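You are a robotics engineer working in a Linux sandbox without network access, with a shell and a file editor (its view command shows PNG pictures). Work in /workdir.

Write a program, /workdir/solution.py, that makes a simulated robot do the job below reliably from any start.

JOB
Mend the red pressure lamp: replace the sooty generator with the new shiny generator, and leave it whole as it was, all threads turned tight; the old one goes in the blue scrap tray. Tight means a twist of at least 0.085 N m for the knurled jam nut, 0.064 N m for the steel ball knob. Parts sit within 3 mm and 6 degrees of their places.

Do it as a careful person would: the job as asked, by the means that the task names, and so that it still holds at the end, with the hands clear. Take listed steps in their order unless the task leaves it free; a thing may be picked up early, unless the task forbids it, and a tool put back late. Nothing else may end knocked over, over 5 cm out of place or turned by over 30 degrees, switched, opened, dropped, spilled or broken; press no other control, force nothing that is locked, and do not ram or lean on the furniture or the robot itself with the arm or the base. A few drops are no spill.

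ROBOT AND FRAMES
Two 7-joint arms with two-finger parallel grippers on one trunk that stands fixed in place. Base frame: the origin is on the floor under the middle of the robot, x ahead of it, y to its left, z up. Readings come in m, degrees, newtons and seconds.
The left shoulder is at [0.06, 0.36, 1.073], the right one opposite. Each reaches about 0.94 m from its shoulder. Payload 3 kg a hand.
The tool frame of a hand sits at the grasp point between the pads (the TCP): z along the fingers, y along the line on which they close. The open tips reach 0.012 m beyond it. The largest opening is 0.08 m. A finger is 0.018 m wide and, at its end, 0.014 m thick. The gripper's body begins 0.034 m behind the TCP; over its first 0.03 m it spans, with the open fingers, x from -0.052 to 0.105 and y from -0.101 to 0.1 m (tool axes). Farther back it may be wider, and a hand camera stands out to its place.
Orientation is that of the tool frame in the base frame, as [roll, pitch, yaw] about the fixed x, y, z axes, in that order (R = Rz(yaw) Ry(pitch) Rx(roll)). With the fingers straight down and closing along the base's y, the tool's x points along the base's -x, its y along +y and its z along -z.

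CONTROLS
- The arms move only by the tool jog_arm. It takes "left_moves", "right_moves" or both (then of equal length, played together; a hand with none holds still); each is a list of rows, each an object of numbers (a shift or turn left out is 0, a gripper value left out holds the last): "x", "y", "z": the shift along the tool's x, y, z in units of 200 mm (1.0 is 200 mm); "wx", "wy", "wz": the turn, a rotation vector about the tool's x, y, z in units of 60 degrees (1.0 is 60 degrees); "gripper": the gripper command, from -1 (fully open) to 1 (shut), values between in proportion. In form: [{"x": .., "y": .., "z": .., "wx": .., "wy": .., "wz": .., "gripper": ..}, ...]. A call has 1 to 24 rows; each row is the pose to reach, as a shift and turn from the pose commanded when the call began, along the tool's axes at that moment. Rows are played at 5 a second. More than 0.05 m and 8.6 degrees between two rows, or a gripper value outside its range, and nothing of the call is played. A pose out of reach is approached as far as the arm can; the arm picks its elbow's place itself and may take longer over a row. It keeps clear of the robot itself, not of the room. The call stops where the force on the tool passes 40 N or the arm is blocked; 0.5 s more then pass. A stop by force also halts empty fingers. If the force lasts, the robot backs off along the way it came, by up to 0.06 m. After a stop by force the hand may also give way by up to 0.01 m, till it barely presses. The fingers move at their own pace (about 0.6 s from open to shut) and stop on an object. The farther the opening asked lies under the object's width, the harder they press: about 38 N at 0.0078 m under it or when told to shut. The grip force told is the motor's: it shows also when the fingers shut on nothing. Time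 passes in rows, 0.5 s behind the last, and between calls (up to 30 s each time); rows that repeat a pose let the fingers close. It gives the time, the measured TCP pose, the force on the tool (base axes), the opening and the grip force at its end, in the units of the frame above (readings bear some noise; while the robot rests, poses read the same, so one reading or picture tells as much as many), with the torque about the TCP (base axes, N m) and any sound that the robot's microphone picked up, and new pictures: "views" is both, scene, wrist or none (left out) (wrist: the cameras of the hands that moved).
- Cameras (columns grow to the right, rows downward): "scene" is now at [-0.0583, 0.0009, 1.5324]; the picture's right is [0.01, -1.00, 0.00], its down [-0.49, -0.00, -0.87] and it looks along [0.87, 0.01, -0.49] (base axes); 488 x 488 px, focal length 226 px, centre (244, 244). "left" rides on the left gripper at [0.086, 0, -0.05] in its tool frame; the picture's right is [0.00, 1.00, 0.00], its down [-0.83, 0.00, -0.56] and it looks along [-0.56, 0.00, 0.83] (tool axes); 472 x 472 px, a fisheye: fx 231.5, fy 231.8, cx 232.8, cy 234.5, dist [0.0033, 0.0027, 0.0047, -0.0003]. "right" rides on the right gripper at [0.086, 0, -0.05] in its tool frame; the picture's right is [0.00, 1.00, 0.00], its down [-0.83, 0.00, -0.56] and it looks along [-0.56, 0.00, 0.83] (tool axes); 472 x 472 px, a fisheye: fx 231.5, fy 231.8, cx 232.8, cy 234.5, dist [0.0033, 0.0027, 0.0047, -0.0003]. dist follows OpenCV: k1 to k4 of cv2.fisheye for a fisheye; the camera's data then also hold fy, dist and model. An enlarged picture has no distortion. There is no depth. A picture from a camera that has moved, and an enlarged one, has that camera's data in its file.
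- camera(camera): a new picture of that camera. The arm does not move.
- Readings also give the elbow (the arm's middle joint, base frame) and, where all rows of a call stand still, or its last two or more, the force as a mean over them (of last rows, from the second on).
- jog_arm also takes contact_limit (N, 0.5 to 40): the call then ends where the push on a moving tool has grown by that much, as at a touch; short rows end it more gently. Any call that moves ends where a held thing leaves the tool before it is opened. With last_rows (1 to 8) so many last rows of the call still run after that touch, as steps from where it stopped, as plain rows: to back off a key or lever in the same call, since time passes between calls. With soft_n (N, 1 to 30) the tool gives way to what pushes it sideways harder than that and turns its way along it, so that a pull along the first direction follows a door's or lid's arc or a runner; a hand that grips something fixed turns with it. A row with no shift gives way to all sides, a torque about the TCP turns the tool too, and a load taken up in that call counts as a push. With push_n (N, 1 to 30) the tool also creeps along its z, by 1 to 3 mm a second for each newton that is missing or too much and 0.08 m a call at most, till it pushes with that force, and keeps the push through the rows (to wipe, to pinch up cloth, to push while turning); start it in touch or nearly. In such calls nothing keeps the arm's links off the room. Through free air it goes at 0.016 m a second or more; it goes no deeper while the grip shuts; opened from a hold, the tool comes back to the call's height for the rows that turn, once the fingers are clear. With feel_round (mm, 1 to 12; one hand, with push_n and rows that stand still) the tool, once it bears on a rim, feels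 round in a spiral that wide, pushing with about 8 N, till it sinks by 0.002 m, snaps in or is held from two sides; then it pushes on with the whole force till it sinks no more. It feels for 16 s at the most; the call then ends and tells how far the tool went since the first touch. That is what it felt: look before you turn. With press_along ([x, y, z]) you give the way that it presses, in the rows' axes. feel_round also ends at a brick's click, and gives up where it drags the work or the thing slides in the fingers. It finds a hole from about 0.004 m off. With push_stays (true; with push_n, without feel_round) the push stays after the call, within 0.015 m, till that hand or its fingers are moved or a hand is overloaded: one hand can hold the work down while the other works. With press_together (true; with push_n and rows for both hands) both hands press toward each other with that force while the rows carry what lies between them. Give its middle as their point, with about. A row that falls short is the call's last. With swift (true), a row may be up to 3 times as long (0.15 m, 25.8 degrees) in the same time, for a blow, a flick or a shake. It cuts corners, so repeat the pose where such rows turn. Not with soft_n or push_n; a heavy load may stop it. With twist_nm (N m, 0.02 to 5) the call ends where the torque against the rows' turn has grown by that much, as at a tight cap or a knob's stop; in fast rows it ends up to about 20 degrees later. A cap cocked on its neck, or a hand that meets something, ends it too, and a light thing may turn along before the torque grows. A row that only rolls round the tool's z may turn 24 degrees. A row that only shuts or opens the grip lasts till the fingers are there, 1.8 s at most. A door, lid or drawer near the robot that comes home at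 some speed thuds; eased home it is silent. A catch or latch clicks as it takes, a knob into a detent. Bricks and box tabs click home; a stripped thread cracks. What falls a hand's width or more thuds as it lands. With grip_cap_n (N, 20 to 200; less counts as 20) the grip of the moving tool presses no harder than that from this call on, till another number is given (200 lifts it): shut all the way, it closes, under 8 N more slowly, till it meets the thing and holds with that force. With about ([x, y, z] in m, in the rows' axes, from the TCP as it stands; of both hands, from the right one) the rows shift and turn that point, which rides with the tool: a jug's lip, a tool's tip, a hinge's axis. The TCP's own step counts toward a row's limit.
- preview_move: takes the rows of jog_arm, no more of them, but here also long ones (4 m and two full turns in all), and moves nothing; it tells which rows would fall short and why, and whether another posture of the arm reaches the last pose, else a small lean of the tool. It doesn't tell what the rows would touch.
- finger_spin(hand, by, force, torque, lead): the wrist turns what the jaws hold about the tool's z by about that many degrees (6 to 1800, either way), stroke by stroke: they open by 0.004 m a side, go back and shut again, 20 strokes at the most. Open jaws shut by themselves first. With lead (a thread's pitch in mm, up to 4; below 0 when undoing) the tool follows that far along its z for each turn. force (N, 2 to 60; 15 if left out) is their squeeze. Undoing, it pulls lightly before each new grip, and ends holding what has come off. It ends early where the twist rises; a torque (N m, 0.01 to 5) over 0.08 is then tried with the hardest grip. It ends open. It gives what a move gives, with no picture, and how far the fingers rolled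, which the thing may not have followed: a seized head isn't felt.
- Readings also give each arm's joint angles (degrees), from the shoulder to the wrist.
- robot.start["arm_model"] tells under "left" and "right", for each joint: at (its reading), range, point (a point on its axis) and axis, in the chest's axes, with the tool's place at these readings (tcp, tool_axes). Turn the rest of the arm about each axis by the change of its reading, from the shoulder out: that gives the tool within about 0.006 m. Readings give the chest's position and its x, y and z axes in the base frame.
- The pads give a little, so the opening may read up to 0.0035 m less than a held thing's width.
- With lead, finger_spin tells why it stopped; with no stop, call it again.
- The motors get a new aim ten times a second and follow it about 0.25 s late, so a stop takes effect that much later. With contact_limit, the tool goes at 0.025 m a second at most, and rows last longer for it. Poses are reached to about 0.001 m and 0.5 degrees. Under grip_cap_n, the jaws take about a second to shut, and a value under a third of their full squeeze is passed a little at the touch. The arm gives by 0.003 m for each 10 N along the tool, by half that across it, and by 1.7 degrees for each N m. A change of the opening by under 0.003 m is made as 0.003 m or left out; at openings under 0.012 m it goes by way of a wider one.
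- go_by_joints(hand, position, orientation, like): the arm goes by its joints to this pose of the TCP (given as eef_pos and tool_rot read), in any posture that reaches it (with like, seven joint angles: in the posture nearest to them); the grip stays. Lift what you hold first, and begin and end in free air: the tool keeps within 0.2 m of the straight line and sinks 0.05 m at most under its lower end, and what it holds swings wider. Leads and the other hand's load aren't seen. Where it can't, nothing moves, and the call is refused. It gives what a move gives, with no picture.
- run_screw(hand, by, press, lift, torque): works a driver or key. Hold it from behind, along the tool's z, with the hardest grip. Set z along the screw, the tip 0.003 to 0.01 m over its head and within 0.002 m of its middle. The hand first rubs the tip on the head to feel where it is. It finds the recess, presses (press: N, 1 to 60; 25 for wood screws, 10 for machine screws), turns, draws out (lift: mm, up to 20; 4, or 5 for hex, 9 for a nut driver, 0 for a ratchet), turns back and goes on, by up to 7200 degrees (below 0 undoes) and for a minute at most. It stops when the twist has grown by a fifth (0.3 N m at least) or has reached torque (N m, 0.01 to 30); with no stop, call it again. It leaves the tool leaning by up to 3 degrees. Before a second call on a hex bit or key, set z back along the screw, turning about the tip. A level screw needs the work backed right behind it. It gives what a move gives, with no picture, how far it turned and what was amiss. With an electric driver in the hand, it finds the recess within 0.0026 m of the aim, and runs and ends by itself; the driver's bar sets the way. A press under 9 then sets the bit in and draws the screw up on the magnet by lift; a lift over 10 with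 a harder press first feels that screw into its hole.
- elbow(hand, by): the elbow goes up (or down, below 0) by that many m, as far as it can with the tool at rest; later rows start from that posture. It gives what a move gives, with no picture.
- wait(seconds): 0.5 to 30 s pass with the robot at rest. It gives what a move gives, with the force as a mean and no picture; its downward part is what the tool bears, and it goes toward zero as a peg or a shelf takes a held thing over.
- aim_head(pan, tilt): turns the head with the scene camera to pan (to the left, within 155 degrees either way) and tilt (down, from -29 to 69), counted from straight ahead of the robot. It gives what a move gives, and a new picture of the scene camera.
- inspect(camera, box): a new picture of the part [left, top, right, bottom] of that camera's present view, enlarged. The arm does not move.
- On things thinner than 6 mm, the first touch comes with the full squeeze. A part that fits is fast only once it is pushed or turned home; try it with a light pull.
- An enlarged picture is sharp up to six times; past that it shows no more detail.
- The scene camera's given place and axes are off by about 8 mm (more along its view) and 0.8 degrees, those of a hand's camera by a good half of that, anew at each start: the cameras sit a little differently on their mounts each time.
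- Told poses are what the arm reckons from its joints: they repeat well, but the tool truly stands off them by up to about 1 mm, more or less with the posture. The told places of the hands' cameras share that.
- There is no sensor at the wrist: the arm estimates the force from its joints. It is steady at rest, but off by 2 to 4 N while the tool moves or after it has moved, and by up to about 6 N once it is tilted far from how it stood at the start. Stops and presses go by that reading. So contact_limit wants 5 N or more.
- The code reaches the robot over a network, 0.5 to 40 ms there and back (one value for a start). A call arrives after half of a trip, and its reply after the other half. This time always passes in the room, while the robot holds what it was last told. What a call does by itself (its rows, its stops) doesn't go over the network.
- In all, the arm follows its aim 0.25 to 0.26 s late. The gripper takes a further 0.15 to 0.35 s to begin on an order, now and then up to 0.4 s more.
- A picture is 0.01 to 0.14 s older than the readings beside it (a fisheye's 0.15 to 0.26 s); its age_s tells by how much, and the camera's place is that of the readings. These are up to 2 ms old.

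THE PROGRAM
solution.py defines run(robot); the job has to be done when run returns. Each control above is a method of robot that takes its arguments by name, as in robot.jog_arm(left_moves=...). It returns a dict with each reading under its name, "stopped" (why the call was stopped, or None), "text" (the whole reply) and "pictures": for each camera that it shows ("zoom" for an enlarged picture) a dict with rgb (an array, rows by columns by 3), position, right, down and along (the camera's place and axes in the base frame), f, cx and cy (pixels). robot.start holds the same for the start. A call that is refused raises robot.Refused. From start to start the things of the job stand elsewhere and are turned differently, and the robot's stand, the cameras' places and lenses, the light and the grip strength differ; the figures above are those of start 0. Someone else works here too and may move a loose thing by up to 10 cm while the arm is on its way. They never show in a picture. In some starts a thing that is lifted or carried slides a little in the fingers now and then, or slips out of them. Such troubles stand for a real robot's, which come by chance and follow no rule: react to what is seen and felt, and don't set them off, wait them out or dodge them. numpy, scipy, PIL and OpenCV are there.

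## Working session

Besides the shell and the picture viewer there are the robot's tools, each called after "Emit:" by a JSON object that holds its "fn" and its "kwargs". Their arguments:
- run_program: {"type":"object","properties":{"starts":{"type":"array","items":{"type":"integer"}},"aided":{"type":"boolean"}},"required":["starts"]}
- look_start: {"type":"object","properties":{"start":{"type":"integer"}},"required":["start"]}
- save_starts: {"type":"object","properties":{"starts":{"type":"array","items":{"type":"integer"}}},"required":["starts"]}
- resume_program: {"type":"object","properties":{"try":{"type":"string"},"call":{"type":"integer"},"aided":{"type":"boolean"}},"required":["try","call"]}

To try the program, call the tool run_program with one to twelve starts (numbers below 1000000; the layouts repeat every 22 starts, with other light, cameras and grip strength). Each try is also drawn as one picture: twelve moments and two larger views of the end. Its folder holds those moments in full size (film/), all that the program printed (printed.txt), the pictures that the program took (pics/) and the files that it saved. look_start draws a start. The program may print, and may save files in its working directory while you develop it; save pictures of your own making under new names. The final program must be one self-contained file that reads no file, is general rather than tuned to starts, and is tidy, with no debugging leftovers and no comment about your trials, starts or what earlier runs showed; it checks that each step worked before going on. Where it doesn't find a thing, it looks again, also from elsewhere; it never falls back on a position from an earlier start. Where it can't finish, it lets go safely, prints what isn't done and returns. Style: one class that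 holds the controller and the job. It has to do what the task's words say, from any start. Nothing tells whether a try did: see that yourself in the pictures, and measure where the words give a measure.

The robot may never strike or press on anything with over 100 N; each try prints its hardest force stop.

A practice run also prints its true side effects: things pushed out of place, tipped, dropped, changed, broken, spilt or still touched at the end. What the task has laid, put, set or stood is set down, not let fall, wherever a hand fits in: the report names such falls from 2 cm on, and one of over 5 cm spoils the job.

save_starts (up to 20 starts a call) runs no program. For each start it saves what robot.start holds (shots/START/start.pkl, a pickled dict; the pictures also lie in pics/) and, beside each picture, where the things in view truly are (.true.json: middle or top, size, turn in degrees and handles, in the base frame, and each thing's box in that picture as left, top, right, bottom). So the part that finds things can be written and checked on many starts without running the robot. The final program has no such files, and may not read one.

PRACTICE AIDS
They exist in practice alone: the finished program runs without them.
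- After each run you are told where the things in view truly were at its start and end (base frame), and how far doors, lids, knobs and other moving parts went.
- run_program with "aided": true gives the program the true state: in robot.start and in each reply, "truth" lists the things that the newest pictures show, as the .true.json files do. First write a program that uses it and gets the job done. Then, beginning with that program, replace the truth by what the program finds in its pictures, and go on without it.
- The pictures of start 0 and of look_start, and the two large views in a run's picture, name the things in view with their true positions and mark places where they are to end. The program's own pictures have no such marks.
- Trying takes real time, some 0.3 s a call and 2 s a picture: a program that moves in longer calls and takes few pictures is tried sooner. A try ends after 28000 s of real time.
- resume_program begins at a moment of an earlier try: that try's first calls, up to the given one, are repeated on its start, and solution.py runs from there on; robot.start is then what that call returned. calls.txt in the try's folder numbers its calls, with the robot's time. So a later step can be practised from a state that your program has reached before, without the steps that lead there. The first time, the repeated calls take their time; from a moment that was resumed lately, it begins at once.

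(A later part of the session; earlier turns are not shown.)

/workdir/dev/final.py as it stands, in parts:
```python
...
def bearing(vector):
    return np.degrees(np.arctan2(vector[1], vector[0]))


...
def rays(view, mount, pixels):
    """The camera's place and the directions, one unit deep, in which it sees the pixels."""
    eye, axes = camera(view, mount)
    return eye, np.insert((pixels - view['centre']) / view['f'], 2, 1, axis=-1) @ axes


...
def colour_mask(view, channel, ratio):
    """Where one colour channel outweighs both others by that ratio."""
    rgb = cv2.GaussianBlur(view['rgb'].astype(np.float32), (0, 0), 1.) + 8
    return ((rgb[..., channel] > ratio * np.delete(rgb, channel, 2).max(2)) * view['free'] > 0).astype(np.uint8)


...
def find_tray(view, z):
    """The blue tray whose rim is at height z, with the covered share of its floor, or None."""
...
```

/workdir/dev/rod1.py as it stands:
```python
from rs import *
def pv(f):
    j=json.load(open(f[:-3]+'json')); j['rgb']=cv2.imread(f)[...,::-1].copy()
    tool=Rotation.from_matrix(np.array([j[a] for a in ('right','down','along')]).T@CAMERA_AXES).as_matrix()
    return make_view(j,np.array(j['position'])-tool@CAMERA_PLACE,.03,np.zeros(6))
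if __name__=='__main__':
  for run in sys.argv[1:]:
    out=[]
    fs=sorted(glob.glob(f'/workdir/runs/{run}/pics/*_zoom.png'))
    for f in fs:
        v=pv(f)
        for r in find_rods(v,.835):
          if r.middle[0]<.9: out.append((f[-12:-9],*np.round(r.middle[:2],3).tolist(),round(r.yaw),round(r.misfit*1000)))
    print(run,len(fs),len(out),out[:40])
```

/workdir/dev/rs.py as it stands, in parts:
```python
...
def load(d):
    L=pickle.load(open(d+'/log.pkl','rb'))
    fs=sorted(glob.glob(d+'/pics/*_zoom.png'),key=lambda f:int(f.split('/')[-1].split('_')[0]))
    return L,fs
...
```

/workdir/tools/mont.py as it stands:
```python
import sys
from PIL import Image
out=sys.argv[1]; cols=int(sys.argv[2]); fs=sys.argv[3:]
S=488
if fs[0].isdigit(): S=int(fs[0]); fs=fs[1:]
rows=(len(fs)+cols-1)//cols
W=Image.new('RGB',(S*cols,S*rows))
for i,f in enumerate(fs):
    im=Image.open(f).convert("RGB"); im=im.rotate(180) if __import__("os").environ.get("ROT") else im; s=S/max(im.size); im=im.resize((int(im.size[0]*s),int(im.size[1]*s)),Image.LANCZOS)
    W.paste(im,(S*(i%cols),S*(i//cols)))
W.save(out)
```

Emit:
{"fn": "run_program", "kwargs": {"starts": [64,65,66,67,68,69,70,71,72,73]}}

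```text
start 64: the program ran to its end; ended at 1259 s after 628 calls; force stops 0; side effects: none; picture: runs/063_start64/film.png
truly, at the start (base frame, m): shiny generator middle [0.645, 0.075, 0.877], turned -90.0 degrees; preheater cup middle [0.678, 0.21, 0.984], turned -90.0 degrees; dusty glass globe middle [0.705, 0.21, 0.995], turned -90.0 degrees; red enamel hood middle [0.705, 0.21, 1.064], turned -90.0 degrees; knurled jam nut middle [0.678, 0.21, 0.963], turned -90.0 degrees; tarnished burner middle [0.692, 0.21, 1.024], turned -90.0 degrees; steel ball knob middle [0.705, 0.21, 1.103], turned -90.0 degrees; scrap top [0.76, 0.005, 0.836], turned -90.0 degrees
truly, at the end (base frame, m): shiny generator middle [0.678, 0.208, 0.989], turned -98.0 degrees; preheater cup middle [0.678, 0.208, 0.984], turned -103.0 degrees; dusty glass globe middle [0.706, 0.206, 0.995], turned -89.0 degrees; red enamel hood middle [0.706, 0.207, 1.064], turned -98.0 degrees; knurled jam nut middle [0.679, 0.208, 0.963], turned 26.0 degrees; tarnished burner middle [0.692, 0.207, 1.024], turned -95.0 degrees; steel ball knob middle [0.706, 0.206, 1.103], turned -96.0 degrees; sooty generator middle [0.757, 0.004, 0.84], turned 16.0 degrees; scrap top [0.76, 0.005, 0.836], turned -90.0 degrees; red lamp fount middle [0.705, 0.206, 0.896], turned -95.0 degrees; repair board middle [0.705, 0.21, 0.833], turned -90.0 degrees; filler cap middle [0.913, 0.247, 0.968], turned -90.0 degrees; looped generator tube middle [0.98, 0.246, 1.069], turned -90.0 degrees
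truly, parts that move: lantern bail turns from 0 (shut) to 160 (open) degrees: -0 at the start, -0 to -0 on the way, -0 at the end; generator jam nut turns from 0 (shut) to 1440 (open) degrees: 0 at the start, 0 to 0 on the way, 0 at the end; fuel valve wheel turns from 0 (shut) to 180 (open) degrees: 0 at the start, 0 to 0 on the way, 0 at the end; right mantle holder turns from 0 (shut) to 8 (open) degrees: -0 at the start, -0 to -0 on the way, -0 at the end; left mantle holder turns from 0 (shut) to 8 (open) degrees: 0 at the start, 0 to 0 on the way, 0 at the end; pump plunger slides from 0 (shut) to 90 (open) mm: 0 at the start, 0 to 0 on the way, 0 at the end; lighter trigger slides from 0 (shut) to 9 (open) mm: -0 at the start, -0 to -0 on the way, -0 at the end
The lamp is mended.

start 65: the program ran to its end; ended at 1295 s after 629 calls; force stops 0; side effects: none; picture: runs/063_start65/film.png
truly, at the start (base frame, m): shiny generator middle [0.695, -0.075, 0.877], turned -90.0 degrees; preheater cup middle [0.728, 0.06, 0.984], turned -90.0 degrees; dusty glass globe middle [0.755, 0.06, 0.995], turned -90.0 degrees; red enamel hood middle [0.755, 0.06, 1.064], turned -90.0 degrees; knurled jam nut middle [0.728, 0.06, 0.963], turned -90.0 degrees; tarnished burner middle [0.742, 0.06, 1.024], turned -90.0 degrees; steel ball knob middle [0.755, 0.06, 1.103], turned -90.0 degrees; scrap top [0.81, -0.145, 0.836], turned -90.0 degrees
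truly, at the end (base frame, m): shiny generator middle [0.73, 0.062, 0.989], turned -101.0 degrees; preheater cup middle [0.73, 0.062, 0.984], turned -104.0 degrees; dusty glass globe middle [0.757, 0.055, 0.995], turned -98.0 degrees; red enamel hood middle [0.757, 0.056, 1.064], turned -102.0 degrees; knurled jam nut middle [0.731, 0.062, 0.963], turned 47.0 degrees; tarnished burner middle [0.744, 0.058, 1.024], turned -102.0 degrees; steel ball knob middle [0.757, 0.055, 1.103], turned -90.0 degrees; sooty generator middle [0.811, -0.142, 0.84], turned 32.0 degrees; scrap top [0.811, -0.145, 0.836], turned -90.0 degrees; red lamp fount middle [0.756, 0.055, 0.896], turned -104.0 degrees; repair board middle [0.755, 0.06, 0.833], turned -90.0 degrees; filler cap middle [0.963, 0.097, 0.968], turned -90.0 degrees; looped generator tube middle [1.03, 0.096, 1.069], turned -90.0 degrees
truly, parts that move: lantern bail turns from 0 (shut) to 160 (open) degrees: -0 at the start, -0 to -0 on the way, -0 at the end; fuel valve wheel turns from 0 (shut) to 180 (open) degrees: 0 at the start, 0 to 0 on the way, 0 at the end; generator jam nut turns from 0 (shut) to 1440 (open) degrees: 0 at the start, 0 to 0 on the way, 0 at the end; pump plunger slides from 0 (shut) to 90 (open) mm: 0 at the start, 0 to 0 on the way, 0 at the end; lighter trigger slides from 0 (shut) to 9 (open) mm: -0 at the start, -0 to -0 on the way, -0 at the end; right mantle holder turns from 0 (shut) to 8 (open) degrees: -0 at the start, -0 to -0 on the way, -0 at the end; left mantle holder turns from 0 (shut) to 8 (open) degrees: 0 at the start, 0 to 0 on the way, 0 at the end
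The lamp is mended.

start 66: the program ran to its end; ended at 1284 s after 639 calls; force stops 0; side effects: none; picture: runs/063_start66/film.png
truly, at the start (base frame, m): shiny generator middle [0.695, 0.025, 0.877], turned -90.0 degrees; preheater cup middle [0.728, 0.16, 0.984], turned -90.0 degrees; dusty glass globe middle [0.755, 0.16, 0.995], turned -90.0 degrees; red enamel hood middle [0.755, 0.16, 1.064], turned -90.0 degrees; knurled jam nut middle [0.728, 0.16, 0.963], turned -90.0 degrees; tarnished burner middle [0.742, 0.16, 1.024], turned -90.0 degrees; steel ball knob middle [0.755, 0.16, 1.103], turned -90.0 degrees; scrap top [0.81, -0.045, 0.836], turned -90.0 degrees
truly, at the end (base frame, m): shiny generator middle [0.729, 0.159, 0.989], turned -93.0 degrees; preheater cup middle [0.729, 0.16, 0.984], turned -96.0 degrees; dusty glass globe middle [0.757, 0.156, 0.995], turned -90.0 degrees; red enamel hood middle [0.757, 0.156, 1.064], turned -95.0 degrees; knurled jam nut middle [0.729, 0.159, 0.963], turned 23.0 degrees; tarnished burner middle [0.743, 0.158, 1.024], turned -95.0 degrees; steel ball knob middle [0.756, 0.157, 1.103], turned -106.0 degrees; sooty generator middle [0.809, -0.043, 0.84], turned 6.0 degrees; scrap top [0.81, -0.045, 0.836], turned -90.0 degrees; red lamp fount middle [0.756, 0.157, 0.896], turned -95.0 degrees; repair board middle [0.755, 0.16, 0.833], turned -90.0 degrees; filler cap middle [0.963, 0.197, 0.968], turned -90.0 degrees; looped generator tube middle [1.03, 0.196, 1.069], turned -90.0 degrees
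truly, parts that move: fuel valve wheel turns from 0 (shut) to 180 (open) degrees: 0 at the start, 0 to 0 on the way, 0 at the end; lantern bail turns from 0 (shut) to 160 (open) degrees: -0 at the start, -0 to -0 on the way, -0 at the end; generator jam nut turns from 0 (shut) to 1440 (open) degrees: 0 at the start, 0 to 0 on the way, 0 at the end; right mantle holder turns from 0 (shut) to 8 (open) degrees: -0 at the start, -0 to -0 on the way, -0 at the end; left mantle holder turns from 0 (shut) to 8 (open) degrees: 0 at the start, 0 to 0 on the way, 0 at the end; pump plunger slides from 0 (shut) to 90 (open) mm: 0 at the start, 0 to 0 on the way, 0 at the end; lighter trigger slides from 0 (shut) to 9 (open) mm: -0 at the start, -0 to -0 on the way, -0 at the end
The lamp is mended.

start 67: the program ran to its end; ended at 1275 s after 632 calls; force stops 0; side effects: none; picture: runs/063_start67/film.png
truly, at the start (base frame, m): shiny generator middle [0.695, 0.075, 0.877], turned -90.0 degrees; preheater cup middle [0.728, 0.21, 0.984], turned -90.0 degrees; dusty glass globe middle [0.755, 0.21, 0.995], turned -90.0 degrees; red enamel hood middle [0.755, 0.21, 1.064], turned -90.0 degrees; knurled jam nut middle [0.728, 0.21, 0.963], turned -90.0 degrees; tarnished burner middle [0.742, 0.21, 1.024], turned -90.0 degrees; steel ball knob middle [0.755, 0.21, 1.103], turned -90.0 degrees; scrap top [0.783, 0.054, 0.836], turned 91.0 degrees
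truly, at the end (base frame, m): shiny generator middle [0.728, 0.208, 0.989], turned -90.0 degrees; preheater cup middle [0.727, 0.208, 0.984], turned -89.0 degrees; dusty glass globe middle [0.755, 0.209, 0.995], turned -83.0 degrees; red enamel hood middle [0.755, 0.21, 1.064], turned -88.0 degrees; knurled jam nut middle [0.728, 0.208, 0.963], turned 28.0 degrees; tarnished burner middle [0.742, 0.208, 1.024], turned -88.0 degrees; steel ball knob middle [0.755, 0.208, 1.103], turned -86.0 degrees; sooty generator middle [0.778, 0.051, 0.84], turned -164.0 degrees; scrap top [0.783, 0.054, 0.836], turned 91.0 degrees; red lamp fount middle [0.754, 0.208, 0.896], turned -88.0 degrees; repair board middle [0.755, 0.21, 0.833], turned -90.0 degrees; filler cap middle [0.963, 0.247, 0.968], turned -90.0 degrees; looped generator tube middle [1.03, 0.246, 1.069], turned -90.0 degrees
truly, parts that move: lantern bail turns from 0 (shut) to 160 (open) degrees: -0 at the start, -0 to -0 on the way, -0 at the end; generator jam nut turns from 0 (shut) to 1440 (open) degrees: 0 at the start, 0 to 0 on the way, 0 at the end; fuel valve wheel turns from 0 (shut) to 180 (open) degrees: 0 at the start, 0 to 0 on the way, 0 at the end; right mantle holder turns from 0 (shut) to 8 (open) degrees: -0 at the start, -0 to -0 on the way, -0 at the end; pump plunger slides from 0 (shut) to 90 (open) mm: 0 at the start, 0 to 0 on the way, 0 at the end; lighter trigger slides from 0 (shut) to 9 (open) mm: -0 at the start, -0 to -0 on the way, -0 at the end; left mantle holder turns from 0 (shut) to 8 (open) degrees: 0 at the start, 0 to 0 on the way, 0 at the end
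The lamp is mended.

start 68: the program ran to its end; ended at 1293 s after 628 calls; force stops 0; side effects: none; picture: runs/063_start68/film.png
truly, at the start (base frame, m): shiny generator middle [0.695, -0.025, 0.877], turned -90.0 degrees; preheater cup middle [0.728, 0.11, 0.984], turned -90.0 degrees; dusty glass globe middle [0.755, 0.11, 0.995], turned -90.0 degrees; red enamel hood middle [0.755, 0.11, 1.064], turned -90.0 degrees; knurled jam nut middle [0.728, 0.11, 0.963], turned -90.0 degrees; tarnished burner middle [0.742, 0.11, 1.024], turned -90.0 degrees; steel ball knob middle [0.755, 0.11, 1.103], turned -90.0 degrees; sooty generator middle [0.728, 0.11, 0.989], turned -90.0 degrees; scrap top [0.761, -0.067, 0.836], turned 93.0 degrees
truly, at the end (base frame, m): shiny generator middle [0.729, 0.108, 0.989], turned -92.0 degrees; preheater cup middle [0.729, 0.108, 0.984], turned -97.0 degrees; dusty glass globe middle [0.756, 0.106, 0.995], turned -89.0 degrees; red enamel hood middle [0.757, 0.105, 1.064], turned -96.0 degrees; knurled jam nut middle [0.729, 0.108, 0.963], turned 55.0 degrees; tarnished burner middle [0.743, 0.107, 1.024], turned -95.0 degrees; steel ball knob middle [0.756, 0.106, 1.103], turned -87.0 degrees; sooty generator middle [0.758, -0.074, 0.84], turned -161.0 degrees; scrap top [0.761, -0.067, 0.836], turned 93.0 degrees; red lamp fount middle [0.755, 0.106, 0.896], turned -95.0 degrees; repair board middle [0.755, 0.11, 0.833], turned -90.0 degrees; filler cap middle [0.963, 0.147, 0.968], turned -90.0 degrees; looped generator tube middle [1.03, 0.146, 1.069], turned -90.0 degrees
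truly, parts that move: fuel valve wheel turns from 0 (shut) to 180 (open) degrees: 0 at the start, 0 to 0 on the way, 0 at the end; lantern bail turns from 0 (shut) to 160 (open) degrees: -0 at the start, -0 to -0 on the way, -0 at the end; generator jam nut turns from 0 (shut) to 1440 (open) degrees: 0 at the start, 0 to 0 on the way, 0 at the end; right mantle holder turns from 0 (shut) to 8 (open) degrees: -0 at the start, -0 to -0 on the way, -0 at the end; left mantle holder turns from 0 (shut) to 8 (open) degrees: 0 at the start, 0 to 0 on the way, 0 at the end; pump plunger slides from 0 (shut) to 90 (open) mm: 0 at the start, 0 to 0 on the way, 0 at the end; lighter trigger slides from 0 (shut) to 9 (open) mm: -0 at the start, -0 to -0 on the way, -0 at the end
The lamp is mended.

start 69: the program ran to its end; ended at 1267 s after 622 calls; force stops 0; side effects: none; picture: runs/063_start69/film.png
truly, at the start (base frame, m): shiny generator middle [0.645, -0.125, 0.877], turned -90.0 degrees; preheater cup middle [0.678, 0.01, 0.984], turned -90.0 degrees; dusty glass globe middle [0.705, 0.01, 0.995], turned -90.0 degrees; red enamel hood middle [0.705, 0.01, 1.064], turned -90.0 degrees; knurled jam nut middle [0.678, 0.01, 0.963], turned -90.0 degrees; tarnished burner middle [0.692, 0.01, 1.024], turned -90.0 degrees; steel ball knob middle [0.705, 0.01, 1.103], turned -90.0 degrees; sooty generator middle [0.678, 0.01, 0.989], turned -90.0 degrees; scrap top [0.76, -0.195, 0.836], turned -90.0 degrees
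truly, at the end (base frame, m): shiny generator middle [0.677, 0.009, 0.989], turned -92.0 degrees; preheater cup middle [0.676, 0.009, 0.984], turned -93.0 degrees; dusty glass globe middle [0.704, 0.007, 0.995], turned -89.0 degrees; red enamel hood middle [0.704, 0.008, 1.064], turned -93.0 degrees; knurled jam nut middle [0.677, 0.009, 0.963], turned 52.0 degrees; tarnished burner middle [0.691, 0.008, 1.024], turned -94.0 degrees; steel ball knob middle [0.704, 0.007, 1.103], turned -103.0 degrees; sooty generator middle [0.764, -0.198, 0.84], turned 17.0 degrees; scrap top [0.761, -0.195, 0.836], turned -90.0 degrees; red lamp fount middle [0.703, 0.007, 0.896], turned -93.0 degrees; repair board middle [0.705, 0.01, 0.833], turned -90.0 degrees; blue scrap tray middle [0.761, -0.195, 0.843], turned -90.0 degrees; filler cap middle [0.913, 0.047, 0.968], turned -90.0 degrees; looped generator tube middle [0.98, 0.046, 1.069], turned -90.0 degrees
truly, parts that move: fuel valve wheel turns from 0 (shut) to 180 (open) degrees: 0 at the start, 0 to 0 on the way, 0 at the end; generator jam nut turns from 0 (shut) to 1440 (open) degrees: 0 at the start, 0 to 0 on the way, 0 at the end; right mantle holder turns from 0 (shut) to 8 (open) degrees: -0 at the start, -0 to -0 on the way, -0 at the end; left mantle holder turns from 0 (shut) to 8 (open) degrees: 0 at the start, 0 to 0 on the way, 0 at the end; lantern bail turns from 0 (shut) to 160 (open) degrees: -0 at the start, -0 to -0 on the way, -0 at the end; pump plunger slides from 0 (shut) to 90 (open) mm: 0 at the start, 0 to 0 on the way, 0 at the end; lighter trigger slides from 0 (shut) to 9 (open) mm: -0 at the start, -0 to -0 on the way, -0 at the end
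The lamp is mended.

start 70: the program ran to its end; ended at 1256 s after 626 calls; force stops 0; side effects: none; picture: runs/063_start70/film.png
truly, at the start (base frame, m): shiny generator middle [0.595, -0.025, 0.877], turned -90.0 degrees; preheater cup middle [0.628, 0.11, 0.984], turned -90.0 degrees; dusty glass globe middle [0.655, 0.11, 0.995], turned -90.0 degrees; red enamel hood middle [0.655, 0.11, 1.064], turned -90.0 degrees; knurled jam nut middle [0.628, 0.11, 0.963], turned -90.0 degrees; tarnished burner middle [0.642, 0.11, 1.024], turned -90.0 degrees; steel ball knob middle [0.655, 0.11, 1.103], turned -90.0 degrees; scrap top [0.71, -0.095, 0.836], turned -90.0 degrees; lantern mantle middle [0.951, 0.174, 1.089], turned -90.0 degrees
truly, at the end (base frame, m): shiny generator middle [0.628, 0.109, 0.989], turned -97.0 degrees; preheater cup middle [0.627, 0.109, 0.984], turned -96.0 degrees; dusty glass globe middle [0.655, 0.107, 0.995], turned -89.0 degrees; red enamel hood middle [0.656, 0.106, 1.064], turned -95.0 degrees; knurled jam nut middle [0.628, 0.109, 0.963], turned 37.0 degrees; tarnished burner middle [0.642, 0.107, 1.024], turned -94.0 degrees; steel ball knob middle [0.655, 0.107, 1.103], turned -103.0 degrees; sooty generator middle [0.706, -0.09, 0.84], turned 17.0 degrees; scrap top [0.711, -0.095, 0.836], turned -90.0 degrees; red lamp fount middle [0.654, 0.107, 0.896], turned -95.0 degrees; repair board middle [0.655, 0.11, 0.833], turned -90.0 degrees; filler cap middle [0.863, 0.147, 0.968], turned -90.0 degrees; blue scrap tray middle [0.711, -0.095, 0.843], turned -90.0 degrees; looped generator tube middle [0.93, 0.146, 1.069], turned -90.0 degrees
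truly, parts that move: lantern bail turns from 0 (shut) to 160 (open) degrees: -0 at the start, -0 to -0 on the way, -0 at the end; fuel valve wheel turns from 0 (shut) to 180 (open) degrees: 0 at the start, 0 to 0 on the way, 0 at the end; generator jam nut turns from 0 (shut) to 1440 (open) degrees: 0 at the start, 0 to 0 on the way, 0 at the end; right mantle holder turns from 0 (shut) to 8 (open) degrees: -0 at the start, -0 to -0 on the way, -0 at the end; left mantle holder turns from 0 (shut) to 8 (open) degrees: 0 at the start, 0 to 0 on the way, 0 at the end; pump plunger slides from 0 (shut) to 90 (open) mm: 0 at the start, 0 to 0 on the way, 0 at the end; lighter trigger slides from 0 (shut) to 9 (open) mm: -0 at the start, -0 to -0 on the way, -0 at the end
The lamp is mended.

start 71: the program ran to its end; ended at 1280 s after 626 calls; force stops 0; side effects: none; picture: runs/063_start71/film.png
truly, at the start (base frame, m): shiny generator middle [0.695, 0.025, 0.877], turned -90.0 degrees; preheater cup middle [0.728, 0.16, 0.984], turned -90.0 degrees; dusty glass globe middle [0.755, 0.16, 0.995], turned -90.0 degrees; red enamel hood middle [0.755, 0.16, 1.064], turned -90.0 degrees; knurled jam nut middle [0.728, 0.16, 0.963], turned -90.0 degrees; tarnished burner middle [0.742, 0.16, 1.024], turned -90.0 degrees; steel ball knob middle [0.755, 0.16, 1.103], turned -90.0 degrees; scrap top [0.718, -0.069, 0.836], turned -47.0 degrees
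truly, at the end (base frame, m): shiny generator middle [0.731, 0.16, 0.989], turned -92.0 degrees; preheater cup middle [0.73, 0.16, 0.984], turned -94.0 degrees; dusty glass globe middle [0.758, 0.158, 0.995], turned -89.0 degrees; red enamel hood middle [0.758, 0.158, 1.064], turned -94.0 degrees; knurled jam nut middle [0.731, 0.16, 0.963], turned 29.0 degrees; tarnished burner middle [0.745, 0.159, 1.024], turned -94.0 degrees; steel ball knob middle [0.758, 0.158, 1.103], turned -94.0 degrees; sooty generator middle [0.719, -0.068, 0.84], turned -136.0 degrees; scrap top [0.719, -0.069, 0.836], turned -47.0 degrees; red lamp fount middle [0.757, 0.158, 0.896], turned -95.0 degrees; repair board middle [0.755, 0.16, 0.833], turned -90.0 degrees; filler cap middle [0.963, 0.197, 0.968], turned -90.0 degrees; blue scrap tray middle [0.719, -0.069, 0.843], turned -47.0 degrees; looped generator tube middle [1.03, 0.196, 1.069], turned -90.0 degrees
truly, parts that move: lantern bail turns from 0 (shut) to 160 (open) degrees: -0 at the start, -0 to -0 on the way, -0 at the end; generator jam nut turns from 0 (shut) to 1440 (open) degrees: 0 at the start, 0 to 0 on the way, 0 at the end; fuel valve wheel turns from 0 (shut) to 180 (open) degrees: 0 at the start, 0 to 0 on the way, 0 at the end; right mantle holder turns from 0 (shut) to 8 (open) degrees: -0 at the start, -0 to -0 on the way, -0 at the end; left mantle holder turns from 0 (shut) to 8 (open) degrees: 0 at the start, 0 to 0 on the way, 0 at the end; pump plunger slides from 0 (shut) to 90 (open) mm: 0 at the start, 0 to 0 on the way, 0 at the end; lighter trigger slides from 0 (shut) to 9 (open) mm: -0 at the start, -0 to -0 on the way, -0 at the end
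The lamp is mended.

start 72: the program ran to its end; ended at 1460 s after 776 calls; force stops 0; side effects: none; picture: runs/063_start72/film.png
truly, at the start (base frame, m): shiny generator middle [0.595, -0.075, 0.877], turned -90.0 degrees; preheater cup middle [0.628, 0.06, 0.984], turned -90.0 degrees; dusty glass globe middle [0.655, 0.06, 0.995], turned -90.0 degrees; red enamel hood middle [0.655, 0.06, 1.064], turned -90.0 degrees; knurled jam nut middle [0.628, 0.06, 0.963], turned -90.0 degrees; tarnished burner middle [0.642, 0.06, 1.024], turned -90.0 degrees; steel ball knob middle [0.655, 0.06, 1.103], turned -90.0 degrees; scrap top [0.589, -0.163, 0.836], turned -94.0 degrees; lantern mantle middle [0.951, 0.124, 1.089], turned -90.0 degrees; looped generator tube middle [0.93, 0.096, 1.069], turned -90.0 degrees; lantern mantle middle [0.951, 0.081, 1.088], turned -90.0 degrees; filler cap middle [0.863, 0.097, 0.968], turned -90.0 degrees
truly, at the end (base frame, m): shiny generator middle [0.629, 0.058, 0.989], turned -97.0 degrees; preheater cup middle [0.629, 0.057, 0.984], turned -92.0 degrees; dusty glass globe middle [0.656, 0.056, 0.995], turned -88.0 degrees; red enamel hood middle [0.657, 0.056, 1.064], turned -93.0 degrees; knurled jam nut middle [0.629, 0.058, 0.963], turned 48.0 degrees; tarnished burner middle [0.643, 0.057, 1.024], turned -92.0 degrees; steel ball knob middle [0.656, 0.056, 1.103], turned -90.0 degrees; sooty generator middle [0.595, -0.155, 0.84], turned -32.0 degrees; scrap top [0.589, -0.163, 0.836], turned -94.0 degrees; blue scrap tray middle [0.589, -0.163, 0.843], turned -94.0 degrees; red lamp fount middle [0.656, 0.056, 0.896], turned -93.0 degrees; repair board middle [0.655, 0.06,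 0.833], turned -90.0 degrees; filler cap middle [0.863, 0.097, 0.968], turned -90.0 degrees; looped generator tube middle [0.93, 0.096, 1.069], turned -90.0 degrees
truly, parts that move: fuel valve wheel turns from 0 (shut) to 180 (open) degrees: 0 at the start, 0 to 0 on the way, 0 at the end; lantern bail turns from 0 (shut) to 160 (open) degrees: -0 at the start, -0 to -0 on the way, -0 at the end; generator jam nut turns from 0 (shut) to 1440 (open) degrees: 0 at the start, 0 to 0 on the way, 0 at the end; right mantle holder turns from 0 (shut) to 8 (open) degrees: -0 at the start, -0 to -0 on the way, -0 at the end; left mantle holder turns from 0 (shut) to 8 (open) degrees: 0 at the start, 0 to 0 on the way, 0 at the end; pump plunger slides from 0 (shut) to 90 (open) mm: 0 at the start, 0 to 0 on the way, 0 at the end; lighter trigger slides from 0 (shut) to 9 (open) mm: -0 at the start, -0 to -0 on the way, -0 at the end
Trying to scrap the sooty generator: the tray does not stay in one place
Trying to scrap the sooty generator: the tray does not stay in one place
Trying to scrap the sooty generator: the tray does not stay in one place
The lamp is mended.

start 73: the program ran to its end; ended at 1318 s after 664 calls; force stops 0; side effects: none; picture: runs/063_start73/film.png
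truly, at the start (base frame, m): shiny generator middle [0.595, -0.125, 0.877], turned -90.0 degrees; preheater cup middle [0.628, 0.01, 0.984], turned -90.0 degrees; dusty glass globe middle [0.655, 0.01, 0.995], turned -90.0 degrees; red enamel hood middle [0.655, 0.01, 1.064], turned -90.0 degrees; knurled jam nut middle [0.628, 0.01, 0.963], turned -90.0 degrees; tarnished burner middle [0.642, 0.01, 1.024], turned -90.0 degrees; steel ball knob middle [0.655, 0.01, 1.103], turned -90.0 degrees; scrap top [0.604, -0.216, 0.836], turned 81.0 degrees; lantern mantle middle [0.951, 0.074, 1.089], turned -90.0 degrees; looped generator tube middle [0.93, 0.046, 1.069], turned -90.0 degrees; filler cap middle [0.863, 0.047, 0.968], turned -90.0 degrees; lantern mantle middle [0.951, 0.031, 1.088], turned -90.0 degrees; red lamp fount middle [0.654, 0.01, 0.896], turned -90.0 degrees
truly, at the end (base frame, m): shiny generator middle [0.628, 0.009, 0.989], turned -97.0 degrees; preheater cup middle [0.628, 0.008, 0.984], turned -96.0 degrees; dusty glass globe middle [0.655, 0.006, 0.995], turned -90.0 degrees; red enamel hood middle [0.656, 0.006, 1.064], turned -95.0 degrees; knurled jam nut middle [0.629, 0.009, 0.963], turned -65.0 degrees; tarnished burner middle [0.642, 0.007, 1.024], turned -96.0 degrees; steel ball knob middle [0.656, 0.006, 1.103], turned -96.0 degrees; sooty generator middle [0.602, -0.211, 0.84], turned -22.0 degrees; scrap top [0.604, -0.216, 0.836], turned 82.0 degrees; blue scrap tray middle [0.604, -0.216, 0.843], turned 82.0 degrees; red lamp fount middle [0.655, 0.006, 0.896], turned -96.0 degrees; repair board middle [0.655, 0.01, 0.833], turned -90.0 degrees; filler cap middle [0.863, 0.047, 0.968], turned -90.0 degrees; looped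 generator tube middle [0.93, 0.046, 1.069], turned -90.0 degrees
truly, parts that move: lantern bail turns from 0 (shut) to 160 (open) degrees: -0 at the start, -0 to -0 on the way, -0 at the end; generator jam nut turns from 0 (shut) to 1440 (open) degrees: 0 at the start, 0 to 0 on the way, 0 at the end; fuel valve wheel turns from 0 (shut) to 180 (open) degrees: 0 at the start, 0 to 0 on the way, 0 at the end; right mantle holder turns from 0 (shut) to 8 (open) degrees: -0 at the start, -0 to -0 on the way, -0 at the end; pump plunger slides from 0 (shut) to 90 (open) mm: 0 at the start, 0 to 0 on the way, 0 at the end; lighter trigger slides from 0 (shut) to 9 (open) mm: -0 at the start, -0 to -0 on the way, -0 at the end; left mantle holder turns from 0 (shut) to 8 (open) degrees: 0 at the start, 0 to 0 on the way, 0 at the end
Trying to unscrew the jam nut: the nut slipped out of the fingers
The lamp is mended.
```

```bash
cd /workdir; cat > /tmp/t72.py <<'E'
import sys; sys.path.insert(0,'/workdir/dev')
from rod1 import *
fs=sorted(glob.glob('/workdir/runs/063_start72/pics/*_zoom.png'))
keep=[]
for f in fs:
    n=int(f.split('/')[-1][:3])
    if 300<n<520:
        v=pv(f); t=find_tray(v,.85)
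        if v['tcp'][1]<-.05:
            keep.append(f); print(n,np.round(v['tcp'],3),round(bearing(v['tool'][:,1])-90),'f %.0f'%v['f'],t and (np.round(t.middle[:2],3),round(t.yaw),round(t.misfit*1000),round(t.covered,3)))
open('/tmp/fs','w').write(' '.join(keep[:8]))
E
OMP_NUM_THREADS=1 python3 /tmp/t72.py; python3 tools/mont.py /tmp/m.png 4 400 $(cat /tmp/fs)
```

```text
331 [ 0.595 -0.13   1.073] 40 f 207 (array([ 0.588, -0.168]), 85, 9, np.float64(0.012))
335 [ 0.582 -0.155  0.911] -244 f 221 (array([ 0.587, -0.156]), 86, 25, np.float64(0.179))
339 [ 0.595 -0.13   1.073] 40 f 208 (array([ 0.588, -0.167]), 86, 10, np.float64(0.025))
344 [ 0.581 -0.155  0.911] -244 f 222 None
349 [ 0.595 -0.13   1.073] 40 f 207 (array([ 0.587, -0.168]), 86, 9, np.float64(0.017))
354 [ 0.58  -0.154  0.912] -244 f 223 None
358 [ 0.594 -0.13   1.074] 40 f 208 (array([ 0.588, -0.168]), 85, 9, np.float64(0.024))
363 [ 0.581 -0.154  0.911] -245 f 223 None
367 [ 0.594 -0.131  1.072] 41 f 208 (array([ 0.588, -0.168]), 86, 10, np.float64(0.021))
372 [ 0.595 -0.131  1.073] 40 f 207 (array([ 0.588, -0.168]), 86, 9, np.float64(0.015))
376 [ 0.581 -0.154  0.911] -244 f 223 None
381 [ 0.594 -0.13   1.073] 40 f 208 (array([ 0.588, -0.168]), 85, 9, np.float64(0.021))
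386 [ 0.582 -0.153  0.91 ] -245 f 223 (array([ 0.587, -0.156]), 86, 25, np.float64(0.175))
390 [ 0.595 -0.13   1.073] 40 f 207 (array([ 0.588, -0.168]), 86, 10, np.float64(0.022))
395 [ 0.595 -0.155  0.911] 56 f 221 (array([ 0.594, -0.158]), 86, 24, np.float64(0.194))
399 [ 0.595 -0.13   1.072] 40 f 208 (array([ 0.588, -0.168]), 86, 9, np.float64(0.013))
404 [ 0.582 -0.154  0.911] -244 f 222 (array([ 0.586, -0.156]), 86, 24, np.float64(0.178))
408 [ 0.595 -0.13   1.073] 40 f 208 (array([ 0.588, -0.168]), 85, 9, np.float64(0.021))
413 [ 0.595 -0.13   1.074] 40 f 208 (array([ 0.588, -0.168]), 85, 10, np.float64(0.025))
418 [ 0.581 -0.155  0.91 ] -244 f 220 (array([ 0.587, -0.156]), 86, 25, np.float64(0.185))
422 [ 0.595 -0.13   1.072] 40 f 207 (array([ 0.588, -0.168]), 86, 10, np.float64(0.016))
427 [ 0.581 -0.154  0.91 ] -245 f 221 (array([ 0.587, -0.156]), 86, 24, np.float64(0.182))
431 [ 0.595 -0.131  1.073] 40 f 208 (array([ 0.588, -0.168]), 85, 9, np.float64(0.021))
436 [ 0.581 -0.155  0.911] -244 f 223 None
440 [ 0.595 -0.13   1.074] 40 f 208 (array([ 0.588, -0.167]), 86, 10, np.float64(0.02))
445 [ 0.581 -0.155  0.911] -244 f 220 None
450 [ 0.594 -0.13   1.073] 40 f 207 (array([ 0.588, -0.168]), 86, 9, np.float64(0.018))
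455 [ 0.595 -0.13   1.073] 40 f 208 (array([ 0.588, -0.167]), 86, 10, np.float64(0.019))
459 [ 0.596 -0.155  0.911] 56 f 222 (array([ 0.594, -0.158]), 86, 24, np.float64(0.193))
466 [ 0.601 -0.145  0.983] 56 f 328 (array([ 0.591, -0.162]), 86, 16, np.float64(0.167))
474 [ 0.594 -0.077  0.937] 60 f 570 None
482 [ 0.594 -0.075  1.073] 60 f 372 None
```

View /tmp/m.png

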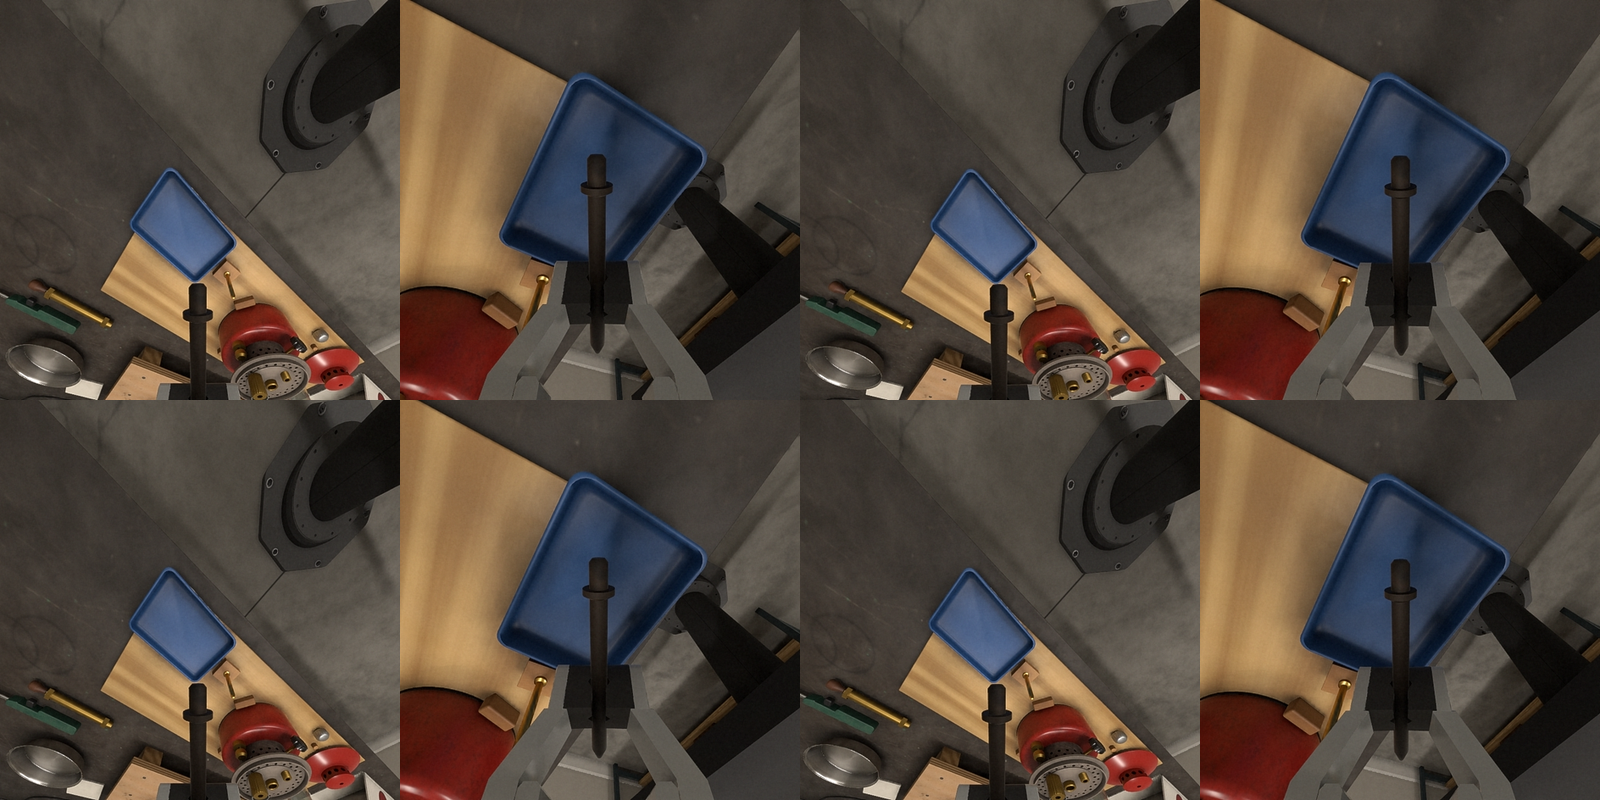

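View /workdir/runs/063_start72/film.png

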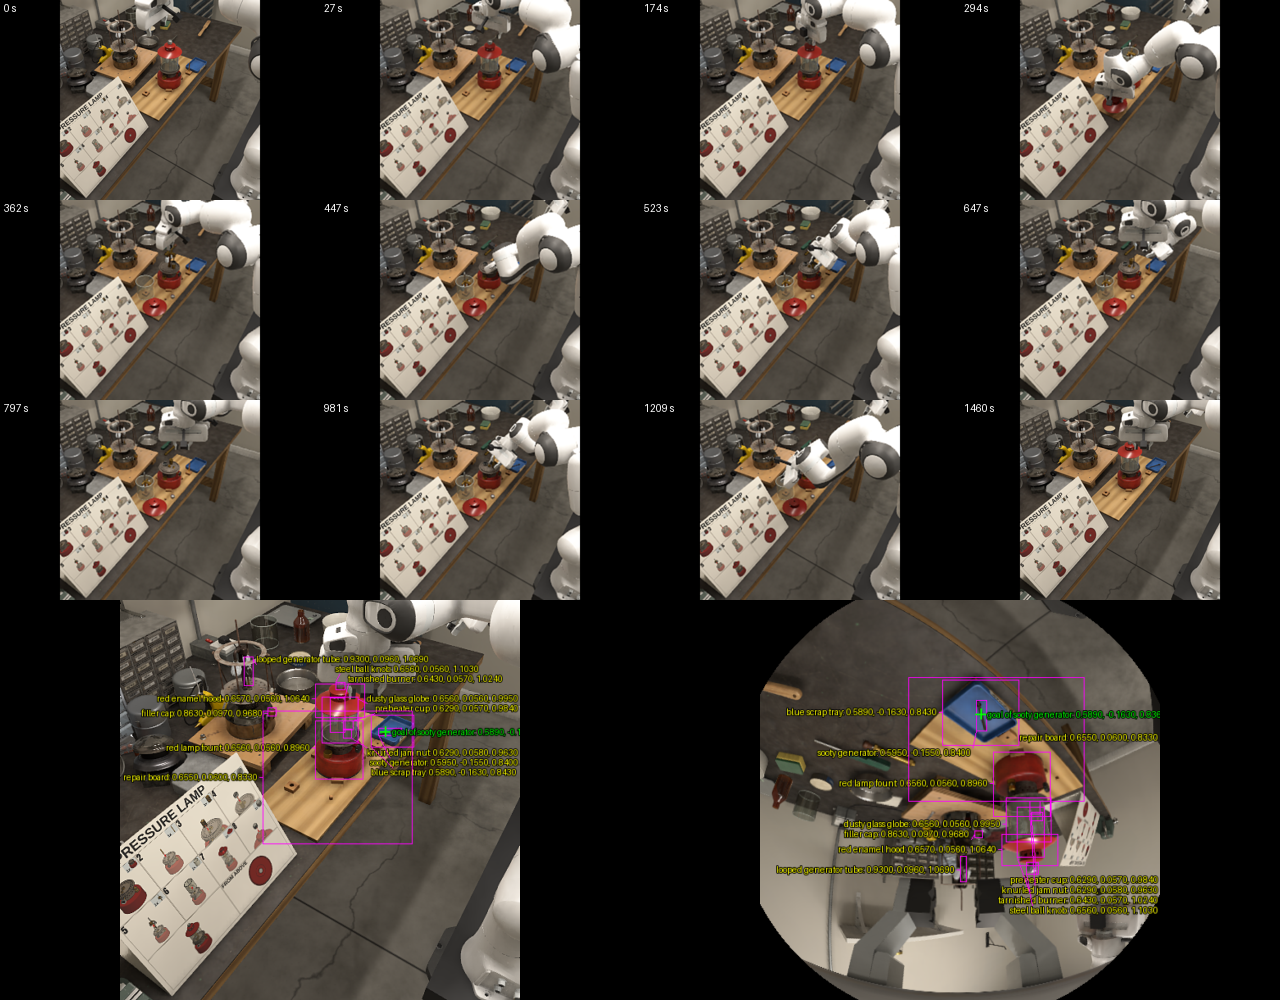

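```bash
cd /workdir; cat > /tmp/t72.py <<'E'
import sys; sys.path.insert(0,'/workdir/dev')
from rod1 import *
def meas(v,z):
    blue=colour_mask(v,2,1.25); m=cv2.morphologyEx(blue, cv2.MORPH_CLOSE, np.ones((25, 25)))
    cs=cv2.findContours(m, cv2.RETR_EXTERNAL, cv2.CHAIN_APPROX_SIMPLE)[0]
    if not cs: return None
    c=max(cs,key=cv2.contourArea); eye,ways=rays(v,np.zeros(6),c[:,0])
    p=eye+ways*(z-eye[2])/ways[:,2:]; mid,size,a=cv2.minAreaRect(p[:,:2].astype(np.float32))
    return np.round(np.array(mid)*1000).astype(int).tolist(),np.round(np.sort(size)*1000).astype(int).tolist(),'h',round((eye[2]-z)*1000)
for run in sorted(glob.glob('/workdir/runs/063_start*')+glob.glob('/workdir/runs/058_start*')):
    out=[]
    for f in sorted(glob.glob(run+'/pics/*_zoom.png')):
        n=int(f.split('/')[-1][:3])
        if 300<n<480:
            j=json.load(open(f[:-3]+'json'))
            if j['f']<345 and abs(j['position'][2]-1.05)<.1:
                v=pv(f); r=meas(v,.85)
                if r and 60<r[1][0]<140 and r[1][1]<190 and (not out or abs(out[-1][-1]-r[-1])>20): out.append(r)
    print(run[-7:],out[:3],len(out))
E
OMP_NUM_THREADS=1 python3 /tmp/t72.py
```

```text
start42 [([755, 2], [95, 124], 'h', 274), ([759, 3], [94, 131], 'h', 129), ([759, 1], [92, 128], 'h', 198)] 3
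start43 [([811, -149], [92, 120], 'h', 273), ([813, -157], [88, 102], 'h', 127), ([814, -146], [88, 123], 'h', 198)] 3
start49 [] 0
start50 [([586, -163], [92, 127], 'h', 273), ([585, -164], [94, 128], 'h', 128), ([586, -164], [91, 128], 'h', 200)] 3
start51 [([609, -214], [90, 126], 'h', 274), ([607, -214], [89, 122], 'h', 129), ([608, -212], [89, 126], 'h', 199)] 3
start53 [([810, -39], [94, 124], 'h', 273), ([804, -42], [94, 131], 'h', 126), ([805, -44], [91, 128], 'h', 197)] 4
start54 [([763, -47], [99, 127], 'h', 272)] 1
start57 [([805, -92], [96, 124], 'h', 273), ([804, -96], [95, 131], 'h', 128), ([805, -97], [92, 129], 'h', 199)] 3
start58 [([758, -150], [95, 123], 'h', 273), ([762, -145], [94, 129], 'h', 129), ([762, -147], [92, 127], 'h', 199)] 3
start59 [([810, -46], [95, 123], 'h', 273), ([811, -45], [90, 124], 'h', 125), ([811, -44], [90, 125], 'h', 198)] 3
start61 [([713, -197], [96, 123], 'h', 272), ([712, -192], [91, 125], 'h', 127), ([712, -191], [90, 126], 'h', 198)] 3
start63 [([808, -96], [95, 123], 'h', 271), ([811, -97], [89, 123], 'h', 127), ([811, -96], [89, 124], 'h', 200)] 3
start64 [([755, 3], [95, 123], 'h', 274), ([758, 2], [92, 127], 'h', 128), ([758, 2], [91, 126], 'h', 198)] 3
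start65 [([815, -147], [99, 128], 'h', 273), ([812, -142], [97, 136], 'h', 127), ([813, -144], [94, 132], 'h', 200)] 3
start66 [([811, -46], [96, 124], 'h', 273), ([809, -45], [93, 124], 'h', 121), ([810, -44], [90, 126], 'h', 193)] 3
start67 [([785, 49], [91, 123], 'h', 273), ([777, 52], [90, 125], 'h', 129), ([777, 53], [90, 125], 'h', 202)] 3
start68 [([767, -71], [94, 126], 'h', 273), ([756, -72], [96, 134], 'h', 127), ([757, -71], [93, 130], 'h', 199)] 3
start69 [([757, -202], [94, 122], 'h', 274), ([764, -198], [91, 125], 'h', 129), ([765, -198], [90, 125], 'h', 199)] 3
start70 [([711, -89], [91, 119], 'h', 273), ([706, -90], [86, 118], 'h', 128), ([706, -89], [86, 120], 'h', 199)] 3
start71 [([718, -67], [87, 121], 'h', 273), ([713, -61], [85, 104], 'h', 127), ([719, -67], [87, 121], 'h', 199)] 3
start72 [([588, -168], [98, 134], 'h', 273), ([587, -156], [108, 150], 'h', 127), ([588, -167], [97, 135], 'h', 273)] 27
start73 [([601, -212], [90, 125], 'h', 273), ([600, -215], [89, 123], 'h', 127), ([600, -214], [89, 125], 'h', 199)] 3
```

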